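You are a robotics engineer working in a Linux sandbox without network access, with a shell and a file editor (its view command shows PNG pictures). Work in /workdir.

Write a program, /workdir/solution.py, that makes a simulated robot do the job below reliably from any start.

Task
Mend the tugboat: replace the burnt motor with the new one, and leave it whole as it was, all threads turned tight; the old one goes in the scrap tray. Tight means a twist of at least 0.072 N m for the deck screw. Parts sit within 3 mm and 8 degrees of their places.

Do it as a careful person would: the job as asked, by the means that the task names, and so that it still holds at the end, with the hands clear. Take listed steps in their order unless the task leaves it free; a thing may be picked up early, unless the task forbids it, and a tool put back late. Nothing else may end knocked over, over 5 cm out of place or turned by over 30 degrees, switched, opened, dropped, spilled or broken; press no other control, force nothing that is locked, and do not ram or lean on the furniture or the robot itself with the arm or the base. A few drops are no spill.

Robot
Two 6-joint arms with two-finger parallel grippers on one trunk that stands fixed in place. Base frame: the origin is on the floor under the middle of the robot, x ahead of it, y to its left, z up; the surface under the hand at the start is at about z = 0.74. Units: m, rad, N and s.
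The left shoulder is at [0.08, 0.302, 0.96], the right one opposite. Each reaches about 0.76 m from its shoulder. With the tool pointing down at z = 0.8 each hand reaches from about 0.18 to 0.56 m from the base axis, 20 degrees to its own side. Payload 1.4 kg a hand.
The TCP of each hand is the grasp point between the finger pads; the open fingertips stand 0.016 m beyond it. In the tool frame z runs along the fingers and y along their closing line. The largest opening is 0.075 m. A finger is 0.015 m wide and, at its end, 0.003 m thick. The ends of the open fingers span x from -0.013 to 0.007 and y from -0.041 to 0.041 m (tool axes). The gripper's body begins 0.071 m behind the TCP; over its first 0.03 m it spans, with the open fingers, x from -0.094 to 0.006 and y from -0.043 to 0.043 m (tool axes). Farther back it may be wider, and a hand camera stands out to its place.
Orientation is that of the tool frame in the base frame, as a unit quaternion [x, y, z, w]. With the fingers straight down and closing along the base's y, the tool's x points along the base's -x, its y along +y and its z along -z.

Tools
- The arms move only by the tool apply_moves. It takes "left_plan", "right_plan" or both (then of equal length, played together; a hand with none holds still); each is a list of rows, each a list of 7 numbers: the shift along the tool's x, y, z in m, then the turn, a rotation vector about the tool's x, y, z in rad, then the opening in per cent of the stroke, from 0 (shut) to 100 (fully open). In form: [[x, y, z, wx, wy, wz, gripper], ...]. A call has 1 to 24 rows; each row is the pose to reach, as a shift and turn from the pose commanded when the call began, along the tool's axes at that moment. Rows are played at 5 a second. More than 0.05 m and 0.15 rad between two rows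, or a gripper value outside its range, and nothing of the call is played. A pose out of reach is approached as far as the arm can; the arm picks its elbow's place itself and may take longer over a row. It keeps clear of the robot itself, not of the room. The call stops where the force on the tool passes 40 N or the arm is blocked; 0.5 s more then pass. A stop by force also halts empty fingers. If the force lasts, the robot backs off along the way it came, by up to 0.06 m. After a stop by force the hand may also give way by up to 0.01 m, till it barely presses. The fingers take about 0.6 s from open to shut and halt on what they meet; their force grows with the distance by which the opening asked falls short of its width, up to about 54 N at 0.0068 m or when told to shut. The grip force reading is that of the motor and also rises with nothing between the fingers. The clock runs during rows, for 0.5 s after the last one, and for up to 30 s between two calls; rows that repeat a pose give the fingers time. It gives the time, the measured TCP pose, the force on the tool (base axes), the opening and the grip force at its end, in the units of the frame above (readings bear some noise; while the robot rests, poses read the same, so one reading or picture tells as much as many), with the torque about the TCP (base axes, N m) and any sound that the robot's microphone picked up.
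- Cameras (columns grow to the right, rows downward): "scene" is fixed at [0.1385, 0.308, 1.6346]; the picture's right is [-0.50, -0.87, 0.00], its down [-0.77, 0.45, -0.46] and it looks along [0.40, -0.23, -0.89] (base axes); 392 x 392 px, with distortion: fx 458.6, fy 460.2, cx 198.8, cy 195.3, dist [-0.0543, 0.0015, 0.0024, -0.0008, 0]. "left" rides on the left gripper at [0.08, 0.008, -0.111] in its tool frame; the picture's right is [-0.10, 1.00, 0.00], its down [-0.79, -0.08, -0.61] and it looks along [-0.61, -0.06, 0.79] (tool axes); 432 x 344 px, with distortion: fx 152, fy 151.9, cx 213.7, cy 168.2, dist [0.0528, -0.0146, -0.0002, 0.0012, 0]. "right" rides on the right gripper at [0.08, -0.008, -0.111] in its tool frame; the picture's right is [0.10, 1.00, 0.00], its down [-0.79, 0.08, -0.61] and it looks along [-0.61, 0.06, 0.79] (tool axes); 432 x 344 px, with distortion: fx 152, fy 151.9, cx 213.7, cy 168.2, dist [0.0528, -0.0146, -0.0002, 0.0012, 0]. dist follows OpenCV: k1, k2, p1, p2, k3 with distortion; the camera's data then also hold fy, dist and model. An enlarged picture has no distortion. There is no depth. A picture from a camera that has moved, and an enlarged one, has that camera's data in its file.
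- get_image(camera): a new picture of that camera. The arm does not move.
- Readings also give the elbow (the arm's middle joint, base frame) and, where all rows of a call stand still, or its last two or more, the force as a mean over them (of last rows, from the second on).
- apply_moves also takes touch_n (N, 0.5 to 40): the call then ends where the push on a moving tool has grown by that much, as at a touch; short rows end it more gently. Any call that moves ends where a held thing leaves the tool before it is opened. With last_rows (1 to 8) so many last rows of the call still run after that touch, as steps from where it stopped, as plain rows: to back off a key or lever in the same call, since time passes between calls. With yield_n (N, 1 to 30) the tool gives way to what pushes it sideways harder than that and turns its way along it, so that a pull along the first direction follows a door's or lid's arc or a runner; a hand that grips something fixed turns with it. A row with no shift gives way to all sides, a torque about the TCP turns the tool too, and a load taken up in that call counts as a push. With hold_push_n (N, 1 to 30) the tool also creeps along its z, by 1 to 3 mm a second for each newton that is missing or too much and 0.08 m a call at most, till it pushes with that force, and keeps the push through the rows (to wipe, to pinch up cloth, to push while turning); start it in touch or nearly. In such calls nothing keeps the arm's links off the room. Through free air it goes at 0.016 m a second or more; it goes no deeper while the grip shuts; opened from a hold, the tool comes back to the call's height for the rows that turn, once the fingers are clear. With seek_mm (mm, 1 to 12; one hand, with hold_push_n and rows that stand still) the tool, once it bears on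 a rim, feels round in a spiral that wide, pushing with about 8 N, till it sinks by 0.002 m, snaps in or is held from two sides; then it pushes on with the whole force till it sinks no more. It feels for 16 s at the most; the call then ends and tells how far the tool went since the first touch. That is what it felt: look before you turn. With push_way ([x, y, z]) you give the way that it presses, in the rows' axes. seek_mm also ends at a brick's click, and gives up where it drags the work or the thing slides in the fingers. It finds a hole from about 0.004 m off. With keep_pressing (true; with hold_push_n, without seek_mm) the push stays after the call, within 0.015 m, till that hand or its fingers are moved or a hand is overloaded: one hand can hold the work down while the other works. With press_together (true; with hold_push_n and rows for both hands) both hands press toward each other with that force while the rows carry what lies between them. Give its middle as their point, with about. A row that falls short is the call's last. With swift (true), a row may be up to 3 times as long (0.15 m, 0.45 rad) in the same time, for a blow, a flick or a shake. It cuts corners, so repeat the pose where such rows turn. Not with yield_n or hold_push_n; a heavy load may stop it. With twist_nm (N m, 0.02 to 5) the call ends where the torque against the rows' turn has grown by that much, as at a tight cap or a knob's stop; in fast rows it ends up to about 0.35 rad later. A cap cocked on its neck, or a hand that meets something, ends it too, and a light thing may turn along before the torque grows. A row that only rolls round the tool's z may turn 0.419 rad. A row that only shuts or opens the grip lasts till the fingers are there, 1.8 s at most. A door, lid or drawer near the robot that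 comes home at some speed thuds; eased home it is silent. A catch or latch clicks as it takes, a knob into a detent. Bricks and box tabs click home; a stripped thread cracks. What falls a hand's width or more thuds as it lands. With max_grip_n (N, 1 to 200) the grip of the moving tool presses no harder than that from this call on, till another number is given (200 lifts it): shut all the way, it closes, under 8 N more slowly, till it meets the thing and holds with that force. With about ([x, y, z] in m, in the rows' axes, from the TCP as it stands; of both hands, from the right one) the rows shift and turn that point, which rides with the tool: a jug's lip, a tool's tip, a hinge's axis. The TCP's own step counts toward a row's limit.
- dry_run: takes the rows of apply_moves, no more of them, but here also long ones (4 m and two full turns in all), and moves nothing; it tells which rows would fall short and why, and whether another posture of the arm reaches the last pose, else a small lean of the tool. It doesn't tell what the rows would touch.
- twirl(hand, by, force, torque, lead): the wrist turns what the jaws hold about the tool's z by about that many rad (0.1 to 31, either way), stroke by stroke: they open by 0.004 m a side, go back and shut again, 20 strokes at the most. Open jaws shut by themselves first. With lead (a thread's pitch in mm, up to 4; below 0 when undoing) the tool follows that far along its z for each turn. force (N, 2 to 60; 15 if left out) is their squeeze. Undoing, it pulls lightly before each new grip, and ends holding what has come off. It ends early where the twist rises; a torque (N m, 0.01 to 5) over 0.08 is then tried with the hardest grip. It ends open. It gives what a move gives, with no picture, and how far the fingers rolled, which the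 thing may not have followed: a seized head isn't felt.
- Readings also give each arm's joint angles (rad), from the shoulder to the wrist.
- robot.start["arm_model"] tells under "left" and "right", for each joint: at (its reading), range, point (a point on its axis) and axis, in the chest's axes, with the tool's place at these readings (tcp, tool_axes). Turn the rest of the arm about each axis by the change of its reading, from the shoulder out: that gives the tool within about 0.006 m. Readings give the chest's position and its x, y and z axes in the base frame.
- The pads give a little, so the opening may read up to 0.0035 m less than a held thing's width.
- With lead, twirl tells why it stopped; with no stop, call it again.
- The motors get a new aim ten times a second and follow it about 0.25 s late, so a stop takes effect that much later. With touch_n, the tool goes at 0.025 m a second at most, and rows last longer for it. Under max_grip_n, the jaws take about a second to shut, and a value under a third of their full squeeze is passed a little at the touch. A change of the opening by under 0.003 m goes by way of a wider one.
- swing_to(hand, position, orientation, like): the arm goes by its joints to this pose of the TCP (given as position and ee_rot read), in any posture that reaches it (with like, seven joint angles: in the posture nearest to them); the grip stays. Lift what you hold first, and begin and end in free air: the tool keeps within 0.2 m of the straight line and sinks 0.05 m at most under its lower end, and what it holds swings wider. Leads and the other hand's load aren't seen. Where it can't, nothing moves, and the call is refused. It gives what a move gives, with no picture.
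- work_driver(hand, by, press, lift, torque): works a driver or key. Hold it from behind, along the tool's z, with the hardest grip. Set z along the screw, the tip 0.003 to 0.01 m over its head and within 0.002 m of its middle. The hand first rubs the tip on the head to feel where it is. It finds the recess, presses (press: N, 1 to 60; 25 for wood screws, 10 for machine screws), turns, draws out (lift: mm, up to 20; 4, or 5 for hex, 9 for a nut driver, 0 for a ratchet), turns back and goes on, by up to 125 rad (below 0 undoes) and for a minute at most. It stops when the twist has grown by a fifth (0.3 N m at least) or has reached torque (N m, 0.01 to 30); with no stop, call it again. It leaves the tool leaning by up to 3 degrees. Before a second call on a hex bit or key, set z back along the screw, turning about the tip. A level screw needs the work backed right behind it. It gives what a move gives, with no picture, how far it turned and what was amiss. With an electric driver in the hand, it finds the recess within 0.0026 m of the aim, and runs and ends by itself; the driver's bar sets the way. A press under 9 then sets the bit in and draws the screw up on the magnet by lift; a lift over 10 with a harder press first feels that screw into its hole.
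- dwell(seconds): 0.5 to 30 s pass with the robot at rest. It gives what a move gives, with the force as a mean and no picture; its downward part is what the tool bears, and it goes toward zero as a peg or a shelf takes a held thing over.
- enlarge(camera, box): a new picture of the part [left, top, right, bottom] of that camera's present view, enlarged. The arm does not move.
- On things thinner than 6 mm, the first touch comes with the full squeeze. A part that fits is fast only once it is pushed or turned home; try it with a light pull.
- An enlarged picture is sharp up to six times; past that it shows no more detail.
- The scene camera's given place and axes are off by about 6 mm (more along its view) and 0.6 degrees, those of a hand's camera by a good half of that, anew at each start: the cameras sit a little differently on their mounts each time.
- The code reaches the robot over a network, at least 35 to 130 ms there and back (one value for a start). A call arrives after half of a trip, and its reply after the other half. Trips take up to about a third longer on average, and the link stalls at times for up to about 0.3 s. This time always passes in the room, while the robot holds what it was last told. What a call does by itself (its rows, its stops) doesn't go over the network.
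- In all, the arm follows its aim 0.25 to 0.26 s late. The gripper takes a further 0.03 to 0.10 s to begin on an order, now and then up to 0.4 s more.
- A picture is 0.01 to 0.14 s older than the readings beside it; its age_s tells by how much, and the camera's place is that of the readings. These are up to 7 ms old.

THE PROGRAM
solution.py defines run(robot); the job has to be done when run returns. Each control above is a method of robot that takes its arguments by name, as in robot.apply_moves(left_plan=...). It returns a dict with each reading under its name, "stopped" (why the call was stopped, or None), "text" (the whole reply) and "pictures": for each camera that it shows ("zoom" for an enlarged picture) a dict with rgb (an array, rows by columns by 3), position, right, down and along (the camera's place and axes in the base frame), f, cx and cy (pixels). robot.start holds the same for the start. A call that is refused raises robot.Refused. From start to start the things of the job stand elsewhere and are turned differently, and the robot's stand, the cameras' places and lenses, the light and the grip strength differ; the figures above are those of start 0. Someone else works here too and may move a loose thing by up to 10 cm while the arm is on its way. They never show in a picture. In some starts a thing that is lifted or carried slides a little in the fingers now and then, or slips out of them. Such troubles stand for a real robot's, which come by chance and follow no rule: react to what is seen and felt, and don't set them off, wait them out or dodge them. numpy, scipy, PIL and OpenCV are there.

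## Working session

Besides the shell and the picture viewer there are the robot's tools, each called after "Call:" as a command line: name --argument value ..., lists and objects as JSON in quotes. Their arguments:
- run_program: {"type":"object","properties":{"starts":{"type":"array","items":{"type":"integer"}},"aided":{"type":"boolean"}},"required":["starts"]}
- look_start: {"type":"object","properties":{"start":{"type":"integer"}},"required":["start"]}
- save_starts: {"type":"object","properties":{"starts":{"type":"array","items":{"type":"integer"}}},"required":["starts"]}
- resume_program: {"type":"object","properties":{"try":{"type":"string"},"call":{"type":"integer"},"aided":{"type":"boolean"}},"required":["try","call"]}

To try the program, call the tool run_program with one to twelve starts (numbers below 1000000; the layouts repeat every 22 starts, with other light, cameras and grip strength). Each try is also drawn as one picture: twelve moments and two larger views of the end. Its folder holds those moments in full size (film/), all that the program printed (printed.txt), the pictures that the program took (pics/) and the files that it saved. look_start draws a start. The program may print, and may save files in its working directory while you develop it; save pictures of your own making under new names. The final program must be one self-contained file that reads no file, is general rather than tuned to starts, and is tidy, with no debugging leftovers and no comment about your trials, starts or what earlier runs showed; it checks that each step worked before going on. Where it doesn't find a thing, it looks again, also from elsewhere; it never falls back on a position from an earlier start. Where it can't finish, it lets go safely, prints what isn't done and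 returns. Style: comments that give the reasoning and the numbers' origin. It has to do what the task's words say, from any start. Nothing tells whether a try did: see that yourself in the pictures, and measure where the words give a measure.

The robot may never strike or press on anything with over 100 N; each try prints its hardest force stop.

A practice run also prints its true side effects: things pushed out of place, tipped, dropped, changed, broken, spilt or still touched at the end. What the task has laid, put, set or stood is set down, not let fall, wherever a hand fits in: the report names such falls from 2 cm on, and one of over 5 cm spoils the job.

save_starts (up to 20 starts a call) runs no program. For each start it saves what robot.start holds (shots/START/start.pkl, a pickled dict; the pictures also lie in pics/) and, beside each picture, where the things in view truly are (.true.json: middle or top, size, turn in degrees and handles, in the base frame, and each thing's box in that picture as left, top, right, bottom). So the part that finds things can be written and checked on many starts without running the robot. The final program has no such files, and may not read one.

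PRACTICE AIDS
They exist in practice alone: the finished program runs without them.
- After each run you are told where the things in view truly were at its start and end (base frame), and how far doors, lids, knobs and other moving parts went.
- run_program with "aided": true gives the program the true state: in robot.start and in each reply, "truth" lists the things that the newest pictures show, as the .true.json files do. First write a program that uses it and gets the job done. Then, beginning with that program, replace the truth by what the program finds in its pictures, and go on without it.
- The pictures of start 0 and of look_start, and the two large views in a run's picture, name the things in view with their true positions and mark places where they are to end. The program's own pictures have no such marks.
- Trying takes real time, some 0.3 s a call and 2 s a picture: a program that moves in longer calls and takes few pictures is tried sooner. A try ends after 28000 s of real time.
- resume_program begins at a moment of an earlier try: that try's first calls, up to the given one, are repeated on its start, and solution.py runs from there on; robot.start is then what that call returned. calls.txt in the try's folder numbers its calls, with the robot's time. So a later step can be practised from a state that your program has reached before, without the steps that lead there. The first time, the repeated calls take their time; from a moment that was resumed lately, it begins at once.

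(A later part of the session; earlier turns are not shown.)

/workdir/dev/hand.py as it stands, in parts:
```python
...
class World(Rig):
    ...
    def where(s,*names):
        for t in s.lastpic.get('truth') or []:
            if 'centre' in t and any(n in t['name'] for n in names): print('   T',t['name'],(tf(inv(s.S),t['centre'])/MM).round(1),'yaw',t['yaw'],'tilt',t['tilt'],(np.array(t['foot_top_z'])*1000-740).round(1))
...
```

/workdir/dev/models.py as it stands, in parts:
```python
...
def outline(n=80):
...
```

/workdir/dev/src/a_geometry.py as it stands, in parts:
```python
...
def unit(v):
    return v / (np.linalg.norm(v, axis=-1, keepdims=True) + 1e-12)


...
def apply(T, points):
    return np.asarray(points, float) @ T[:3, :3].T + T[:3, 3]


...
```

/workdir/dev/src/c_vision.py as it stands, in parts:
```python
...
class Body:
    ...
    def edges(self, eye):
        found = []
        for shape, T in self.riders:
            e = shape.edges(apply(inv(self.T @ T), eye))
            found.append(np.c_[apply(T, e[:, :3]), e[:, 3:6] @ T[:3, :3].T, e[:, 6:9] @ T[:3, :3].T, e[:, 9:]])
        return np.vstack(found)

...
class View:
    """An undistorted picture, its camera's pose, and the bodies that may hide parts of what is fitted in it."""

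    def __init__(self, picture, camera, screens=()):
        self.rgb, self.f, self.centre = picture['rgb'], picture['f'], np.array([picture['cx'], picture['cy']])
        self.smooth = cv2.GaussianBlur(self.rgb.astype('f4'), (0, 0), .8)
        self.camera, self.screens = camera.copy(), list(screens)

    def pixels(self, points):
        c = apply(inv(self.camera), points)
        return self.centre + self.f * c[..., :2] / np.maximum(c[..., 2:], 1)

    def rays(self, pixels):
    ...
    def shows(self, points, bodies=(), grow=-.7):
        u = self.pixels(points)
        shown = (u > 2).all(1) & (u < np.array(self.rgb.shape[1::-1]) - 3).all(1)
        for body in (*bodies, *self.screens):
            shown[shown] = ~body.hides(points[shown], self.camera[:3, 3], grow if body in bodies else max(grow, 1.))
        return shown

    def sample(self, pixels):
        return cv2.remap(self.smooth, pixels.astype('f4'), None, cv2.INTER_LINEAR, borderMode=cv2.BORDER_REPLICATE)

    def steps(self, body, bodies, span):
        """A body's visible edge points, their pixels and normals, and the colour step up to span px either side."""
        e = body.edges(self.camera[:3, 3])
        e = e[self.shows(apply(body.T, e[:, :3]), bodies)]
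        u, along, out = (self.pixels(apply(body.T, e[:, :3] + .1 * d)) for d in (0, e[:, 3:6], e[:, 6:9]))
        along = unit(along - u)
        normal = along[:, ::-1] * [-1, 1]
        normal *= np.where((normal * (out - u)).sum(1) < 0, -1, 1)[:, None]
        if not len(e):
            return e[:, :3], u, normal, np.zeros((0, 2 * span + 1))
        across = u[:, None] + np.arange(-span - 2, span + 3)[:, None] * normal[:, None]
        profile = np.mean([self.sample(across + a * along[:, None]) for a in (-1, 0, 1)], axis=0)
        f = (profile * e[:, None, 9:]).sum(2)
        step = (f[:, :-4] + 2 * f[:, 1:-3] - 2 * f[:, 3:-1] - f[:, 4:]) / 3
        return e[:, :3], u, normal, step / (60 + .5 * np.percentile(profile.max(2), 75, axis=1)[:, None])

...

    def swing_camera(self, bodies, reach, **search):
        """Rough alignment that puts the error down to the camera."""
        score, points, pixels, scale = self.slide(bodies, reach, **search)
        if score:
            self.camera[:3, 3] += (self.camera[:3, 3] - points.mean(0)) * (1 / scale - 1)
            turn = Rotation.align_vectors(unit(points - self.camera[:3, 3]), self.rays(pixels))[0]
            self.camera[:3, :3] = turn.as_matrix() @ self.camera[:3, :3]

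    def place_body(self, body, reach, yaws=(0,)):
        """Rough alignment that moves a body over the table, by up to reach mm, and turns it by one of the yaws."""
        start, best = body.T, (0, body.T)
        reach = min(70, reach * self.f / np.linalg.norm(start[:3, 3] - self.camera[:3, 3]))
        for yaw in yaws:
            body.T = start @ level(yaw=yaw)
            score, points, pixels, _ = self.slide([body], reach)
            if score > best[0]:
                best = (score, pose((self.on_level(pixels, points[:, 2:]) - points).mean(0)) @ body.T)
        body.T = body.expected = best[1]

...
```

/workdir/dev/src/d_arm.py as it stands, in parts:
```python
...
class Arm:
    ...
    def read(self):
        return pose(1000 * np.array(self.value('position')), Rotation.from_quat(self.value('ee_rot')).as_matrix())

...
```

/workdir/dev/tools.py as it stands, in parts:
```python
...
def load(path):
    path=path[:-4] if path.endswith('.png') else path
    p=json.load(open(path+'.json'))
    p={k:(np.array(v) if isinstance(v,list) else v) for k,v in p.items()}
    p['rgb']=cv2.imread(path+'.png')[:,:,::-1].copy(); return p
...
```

View /workdir/dev/m0.png

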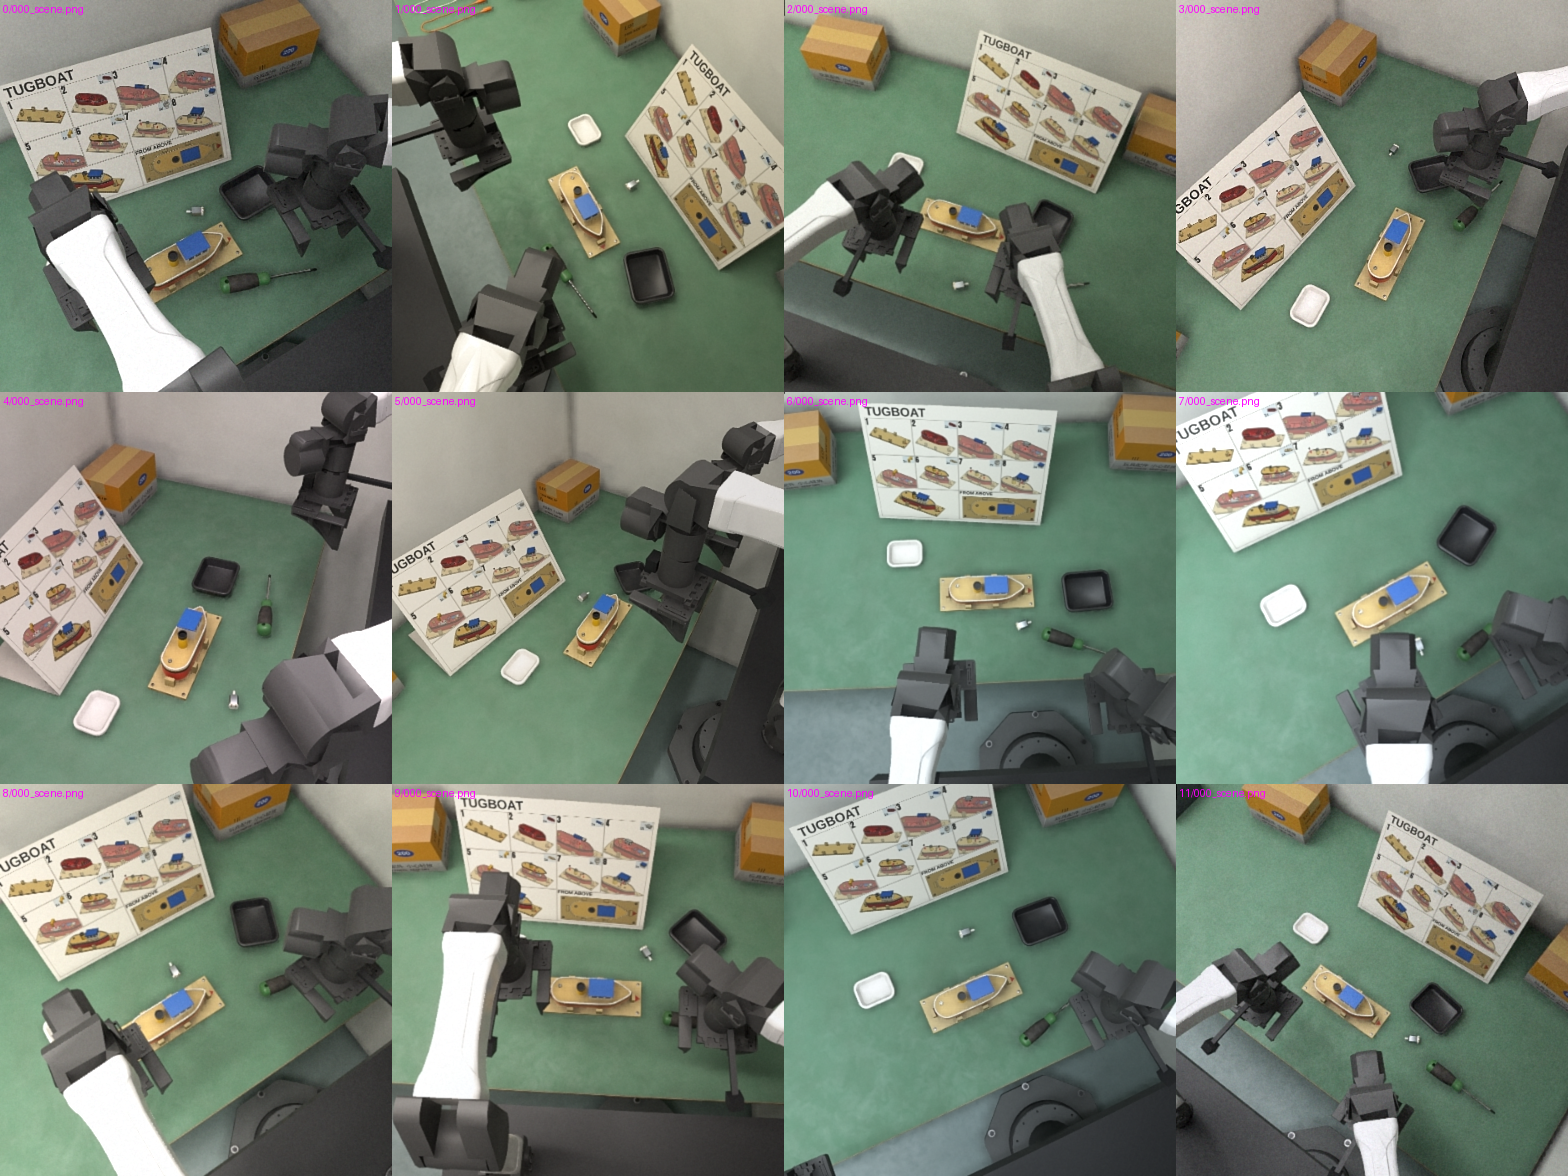

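View /workdir/dev/m1.png

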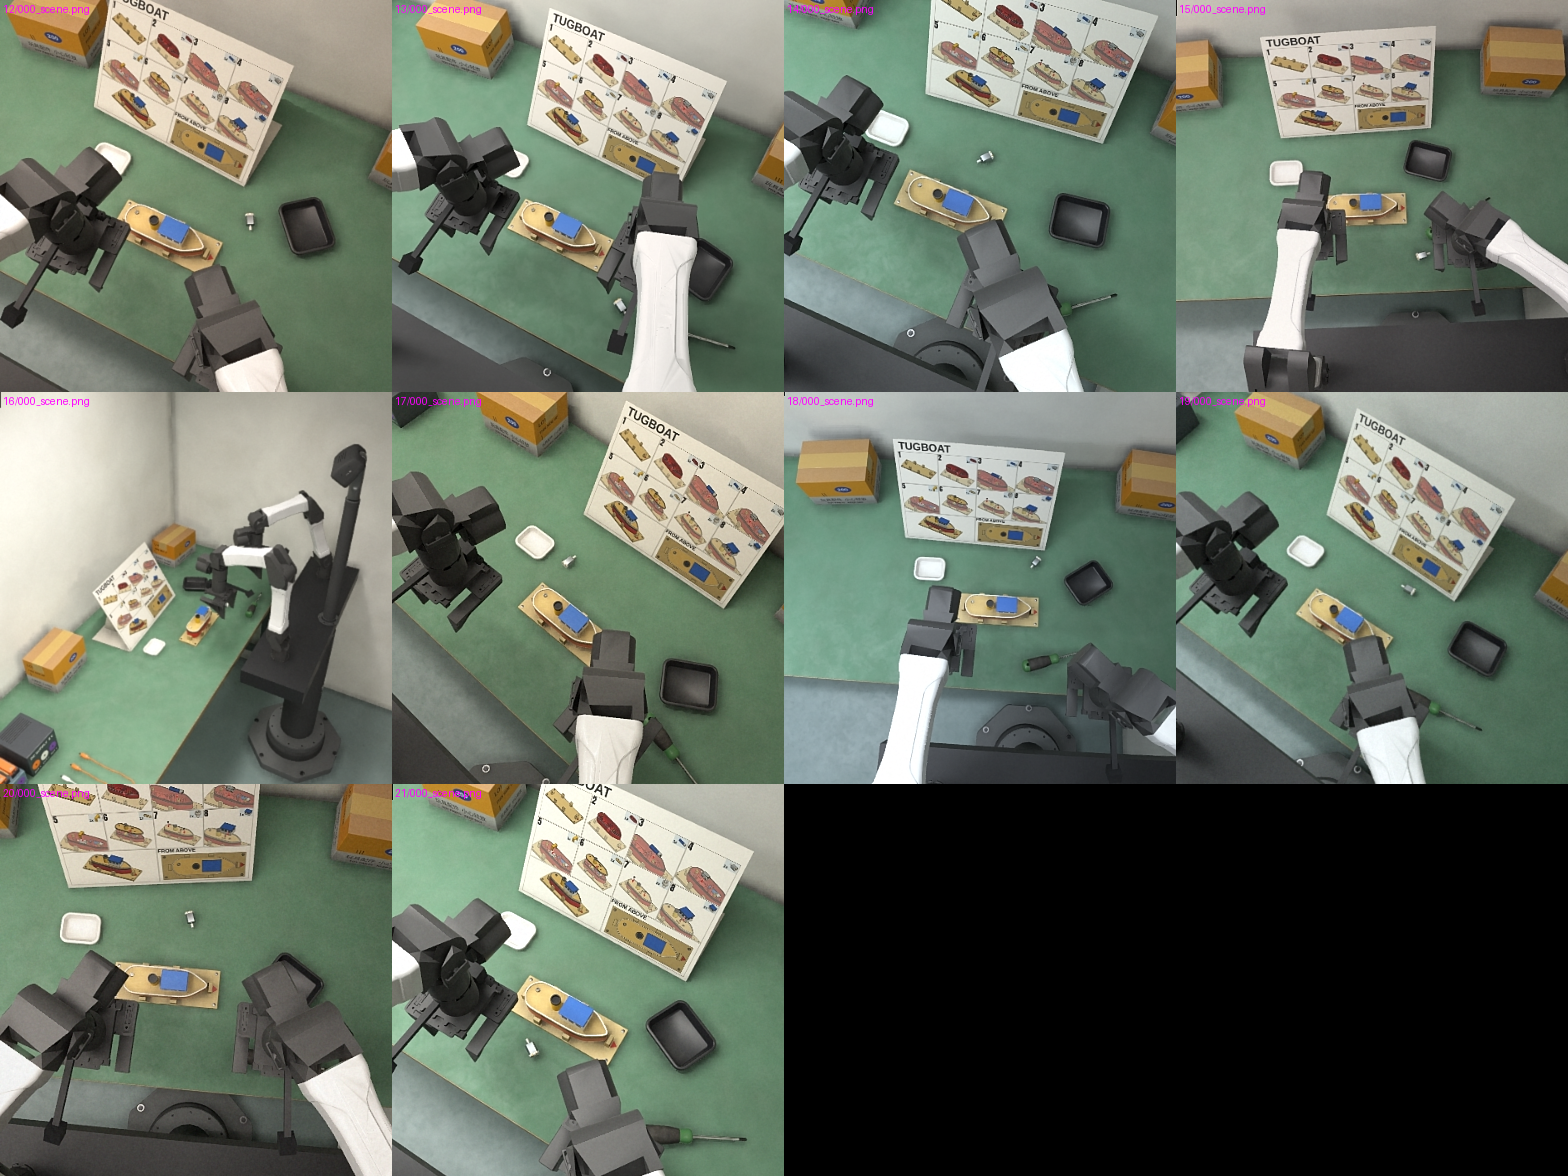

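```bash
cd /workdir/dev/src; python3 - <<'E'
import re
s=open('c_vision.py').read()
a=s.index("    def steps(self, body, bodies, span):")
b=s.index("    def swing_camera(")
new='''    def outline(self, body, bodies):
        """A body's visible edge points (in its own frame), with their pixels, outward normals and colour weights."""
        e = body.edges(self.camera[:3, 3])
        e = e[self.shows(apply(body.T, e[:, :3]), bodies)]
        u, along, out = (self.pixels(apply(body.T, e[:, :3] + .1 * d)) for d in (0, e[:, 3:6], e[:, 6:9]))
        normal = unit(along - u)[:, ::-1] * [-1, 1]
        return e[:, :3], u, normal * np.where((normal * (out - u)).sum(1) < 0, -1, 1)[:, None], e[:, 9:]

    def matches(self, body, bodies, span):
        """For each edge point the pixel of the nearest clear colour step, and a weight (0 if there is none)."""
        points, u, normal, colour = self.outline(body, bodies)
        if not len(u):
            return points, u, normal, np.zeros(0)
        across = u[:, None] + np.arange(-span - 3, span + 4)[:, None] * normal[:, None]
        profile = np.mean([self.sample(across + a * normal[:, None, ::-1] * [-1, 1]) for a in (-1, 0, 1)], axis=0)
        f = (profile * colour[:, None]).sum(2)
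        step = (f[:, :-4] + 2 * f[:, 1:-3] - 2 * f[:, 3:-1] - f[:, 4:]) / 3
        step /= 60 + .5 * np.percentile(profile.max(2), 75, axis=1)[:, None]  # alike in dim and in bright light
        s, mid, i = np.arange(-span, span + 1), step[:, 1:-1], np.arange(len(u))
        peaks = (mid >= step[:, :-2]) & (mid > step[:, 2:]) & (mid > .05)  # weaker steps are grain or soft shadows
        merit = np.where(peaks, np.sqrt(np.abs(mid)) * np.exp(-.5 * (s / (.8 * span)) ** 2), 0)
        k = merit.argmax(1)
        a, b, c = step[i, k], step[i, k + 1], step[i, k + 2]
        offset = s[k] + np.clip(.5 * (a - c) / np.minimum(a - 2 * b + c, -1e-9), -.5, .5)
        return points, u + normal * offset[:, None], normal, np.where(merit[i, k] > 0, np.clip(b / .15, 0, 1), 0)

    def step_map(self, colour, sector, stride):
        """The picture's steps in one colour and one of 16 directions, widened to the stride and padded for sliding."""
        key = (*colour, sector, stride)
        if key not in self.maps:
            f, angle = (self.smooth @ colour).astype('f4'), sector * np.pi / 8
            step = -(np.cos(angle) * cv2.Sobel(f, -1, 1, 0) + np.sin(angle) * cv2.Sobel(f, -1, 0, 1)) / 3
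            step = (step / (60 + .5 * cv2.blur(self.smooth.max(2), (9, 9))) - .02).clip(0, .15).astype('f4')
            step = cv2.GaussianBlur(cv2.dilate(step, np.ones((stride | 1, stride | 1), 'u1')), (0, 0), .5 + stride / 3)
            self.maps[key] = np.pad(step, self.PAD)
        return self.maps[key]

    def slide(self, bodies, reach, turns=(0,), zooms=(0,)):
        """Slide (by up to reach px), turn and scale the bodies' edges to where most of them lie on colour steps.

        Returns the score, the edge points, their best pixels and the scale.
        """
        found = [self.outline(body, bodies) for body in bodies]
        points = np.vstack([apply(body.T, f[0]) for body, f in zip(bodies, found)])
        u, normal, colour = (np.vstack([f[k] for f in found]) for k in (1, 2, 3))
        best = (0, points, u, 1)
        if len(u) < 10:
            return best
        stride = int(np.clip(reach / 12, 2, 5))
        reach, arm = int(min(reach, 80) / stride) * stride, u - u.mean(0)
        sectors = np.round(np.arctan2(normal[:, 1], normal[:, 0]) * 8 / np.pi).astype(int) % 16
        maps = [self.step_map(c, sector, stride) for c, sector in zip(colour, sectors)]
        for turn, zoom in product(turns, zooms):
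            moved = u + zoom * arm + np.radians(turn) * arm[:, ::-1] * [-1, 1]
            score = sum(m[y - reach:y + reach + 1:stride, x - reach:x + reach + 1:stride]
                        for m, (x, y) in zip(maps, np.round(moved).astype(int) + self.PAD)) / len(u)
            if score.max() > best[0]:
                shift = np.array(np.unravel_index(score.argmax(), score.shape))[::-1] * stride - reach
                best = (score.max(), points, moved + shift, 1 + zoom)
        return best

'''
s=s[:a]+new+s[b:]
s=s.replace('''that may hide parts of what is fitted in it."""

''','''that may hide parts of what is fitted in it."""
    PAD = 160  # px; room for the widest slide, turn and zoom together

''')
s=s.replace("self.camera, self.screens = camera.copy(), list(screens)","self.camera, self.screens, self.maps = camera.copy(), list(screens), {}")
s=s.replace("reach = min(70, reach * self.f / np.linalg.norm(start[:3, 3] - self.camera[:3, 3]))","reach *= self.f / np.linalg.norm(start[:3, 3] - self.camera[:3, 3])")
open('c_vision.py','w').write(s)
E
cd /workdir; ls runs/021_start0 runs/021_start0/pics | head -60; cat runs/021_start0/printed.txt | tail -30; python3 -c "
import pickle
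d=pickle.load(open('/workdir/shots/0/start.pkl','rb'))
print(d.keys()); import pprint; pprint.pprint(d['arm_model']['left']); print({k:(v if k!='rgb' else v.shape) for k,v in d['pictures']['scene'].items()})"
```

```text
runs/021_start0:
calls.txt
film
film.png
pics
printed.txt
snaps.pkl
solution.py
v000.png
v001.png
v002.png
v003.png
v004.png
v005.png
v006.png
v007.png
v008.png
views.pkl

runs/021_start0/pics:
430_zoom.json
430_zoom.png
431_zoom.json
431_zoom.png
433_zoom.json
433_zoom.png
435_zoom.json
435_zoom.png
438_zoom.json
438_zoom.png
440_zoom.json
440_zoom.png
442_zoom.json
442_zoom.png
445_zoom.json
445_zoom.png
447_zoom.json
447_zoom.png
448_zoom.json
448_zoom.png
450_zoom.json
450_zoom.png
452_zoom.json
452_zoom.png
454_zoom.json
454_zoom.png
456_zoom.json
456_zoom.png
458_zoom.json
458_zoom.png
460_zoom.json
460_zoom.png
462_zoom.json
462_zoom.png
463_zoom.json
463_zoom.png
  look #383 right ['117/140', '84/112'] innov (-0.5 -0.1 -1.2 | 0.3 -0.6 0.2) (1.2 -0.0 0.1 | 0.0 0.0 0.4)
[ -5.0485 -34.8546  61.1727]
hold       #384 t=630.0 right p=[0.4033 0.1413 0.8003] err=[ 0.3 -0.7  1.9] w=[-0.1 -0.3  0.2] F=[-2.0, -1.9, 4.6] M=[-0.11, 0.06, -0.06] gap=0.0 ff=34.9 []
  look #385 right ['110/141', '81/112'] innov (-0.3 0.8 0.7 | 0.3 -0.4 -0.0) (1.2 -0.2 0.1 | 0.0 0.0 0.4)
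[ -4.9226 -34.8599  49.7337]
  look #387 left ['28/52', '75/103'] innov (-0.7 -0.1 0.6 | -0.5 -0.6 -0.3) (0.5 -0.0 -0.0 | 0.0 0.0 1.1)
  look #390 left ['26/46', '66/101'] innov (3.0 3.1 1.2 | -1.4 1.9 0.5) (-0.0 -0.0 -0.0 | 0.0 -0.0 1.2)
[-11.6454  31.9436  46.3554]
clip       #391 t=639.9 left p=[0.399  0.2049 0.7923] err=[-13.5  -0.2   6.2] w=[-0.5  3.5 -1.1] F=[0.7, 0.9, 3.0] M=[-0.05, 0.07, -0.02] gap=0.0007 ff=0.0 []
pull       #393 t=641.4 left p=[0.399  0.2042 0.7932] err=[-11.6   0.9   4.2] w=[-0.3  2.9 -1.1] F=[5.6, -0.7, -3.2] M=[-0.05, 0.03, -0.06] gap=0.0007 ff=0.2 []
   T tugboat hull [ 5. -3. 43.] yaw -92.0 tilt 35 [ 2. 85.]
   T motor clip [ 7. 27. 42.] yaw -92.0 tilt 35 [27. 57.]
   T burnt motor [ 8. 31. 40.] yaw 88.0 tilt 35 [28. 53.]
pull       #395 t=642.7 left p=[0.4004 0.2043 0.7958] err=[-10.2   1.    3.8] w=[-0.3  2.6 -1. ] F=[3.6, 0.4, -3.0] M=[-0.04, -0.05, -0.05] gap=0.001 ff=0.1 []
   T tugboat hull [ 5. -3. 43.] yaw -93.0 tilt 35 [ 1. 86.]
   T motor clip [ 8. 27. 43.] yaw -93.0 tilt 35 [27. 58.]
   T burnt motor [ 8. 31. 41.] yaw 87.0 tilt 35 [28. 54.]
pull       #397 t=644.0 left p=[0.4012 0.2047 0.7983] err=[-9.4  1.4  3.3] w=[-0.3  2.6 -0.8] F=[-0.4, 0.4, -3.1] M=[-0.08, -0.02, -0.02] gap=0.001 ff=0.1 []
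   T tugboat hull [ 5. -3. 43.] yaw -93.0 tilt 35 [ 1. 86.]
   T motor clip [ 8. 27. 43.] yaw -93.0 tilt 35 [27. 58.]
   T burnt motor [ 8. 30. 41.] yaw 87.0 tilt 35 [28. 53.]
pull       #399 t=645.3 left p=[0.403  0.2044 0.8031] err=[-7.7  1.1  4.1] w=[-0.3  2.3 -0.8] F=[0.7, 0.6, -4.4] M=[-0.04, -0.04, -0.04] gap=0.001 ff=0.1 []
   T tugboat hull [ 5. -3. 43.] yaw -92.0 tilt 35 [ 1. 86.]
   T motor clip [ 7. 27. 42.] yaw -92.0 tilt 35 [27. 58.]
   T burnt motor [ 8. 31. 41.] yaw 88.0 tilt 35 [28. 53.]
pull       #401 t=647.6 left p=[0.4041 0.2041 0.8161] err=[-6.7  0.8  3.1] w=[-0.3  2.3 -0.8] F=[0.5, 0.3, -4.1] M=[-0.05, -0.03, -0.07] gap=0.001 ff=0.0 []
   T tugboat hull [ 5. -3. 43.] yaw -92.0 tilt 35 [ 1. 85.]
   T motor clip [ 7. 27. 42.] yaw -92.0 tilt 35 [27. 57.]
   T burnt motor [ 7. 31. 40.] yaw 88.0 tilt 35 [28. 53.]
END at call 403
dict_keys(['stopped', 'text', 'clock', 'left_position', 'left_ee_rot', 'left_force', 'left_torque', 'left_finger_gap', 'left_finger_force', 'left_joint angles', 'left_elbow', 'right_position', 'right_ee_rot', 'right_force', 'right_torque', 'right_finger_gap', 'right_finger_force', 'right_joint angles', 'right_elbow', 'chest position', 'chest axes', 'pictures', 'arm_model'])
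{'at': [-0.0857, 0.15917, 0.0, 1.71182, 1.26432, 1.57551, -0.09529],
 'axis': [[0.0, 0.0, -1.0],
          [-0.0856, 0.9963, 0.0],
          [0.0, 0.0, 0.0],
          [-0.0856, 0.9963, 0.0],
          [-0.0856, 0.9963, 0.0],
          [0.9963, 0.0856, 0.0061],
          [-0.0057, -0.0052, 1.0]],
 'point': [[0.06, 0.3, -0.0409],
           [0.0799, 0.3017, 0.0],
           [0.0799, 0.3017, 0.0],
           [0.1216, 0.3053, 0.2607],
           [0.3725, 0.3268, 0.2455],
           [0.4123, 0.3303, 0.1718],
           [0.3731, 0.3271, 0.1362]],
 'range': [[-2.58309, 3.01942],
           [-1.53589, 2.05949],
           [0.0, 0.0],
           [0.03491, 3.05433],
           [-1.53589, 1.53589],
           [0.03491, 3.10669],
           [-2.05949, 2.05949]],
 'slides': [False, False, False, False, False, False, False],
 'tcp': [0.3299, 0.3282, 0.005],
 'tool_axes': [[-0.9999, 0.0095, -0.0057],
               [0.0095, 0.9999, 0.0053],
               [0.0057, 0.0052, -1.0]]}
{'position': array([0.1385, 0.308 , 1.6346]), 'right': array([-0.5006, -0.8657,  0.    ]), 'down': array([-0.7696,  0.445 , -0.4578]), 'along': array([ 0.3964, -0.2292, -0.889 ]), 'f': 458.6, 'cx': 198.8, 'cy': 195.3, 'fy': 460.2, 'dist': array([-0.0543,  0.0015,  0.0024, -0.0008,  0.    ]), 'model': 'radial', 'age_s': 0.027, 'rgb': (392, 392, 3)}
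```

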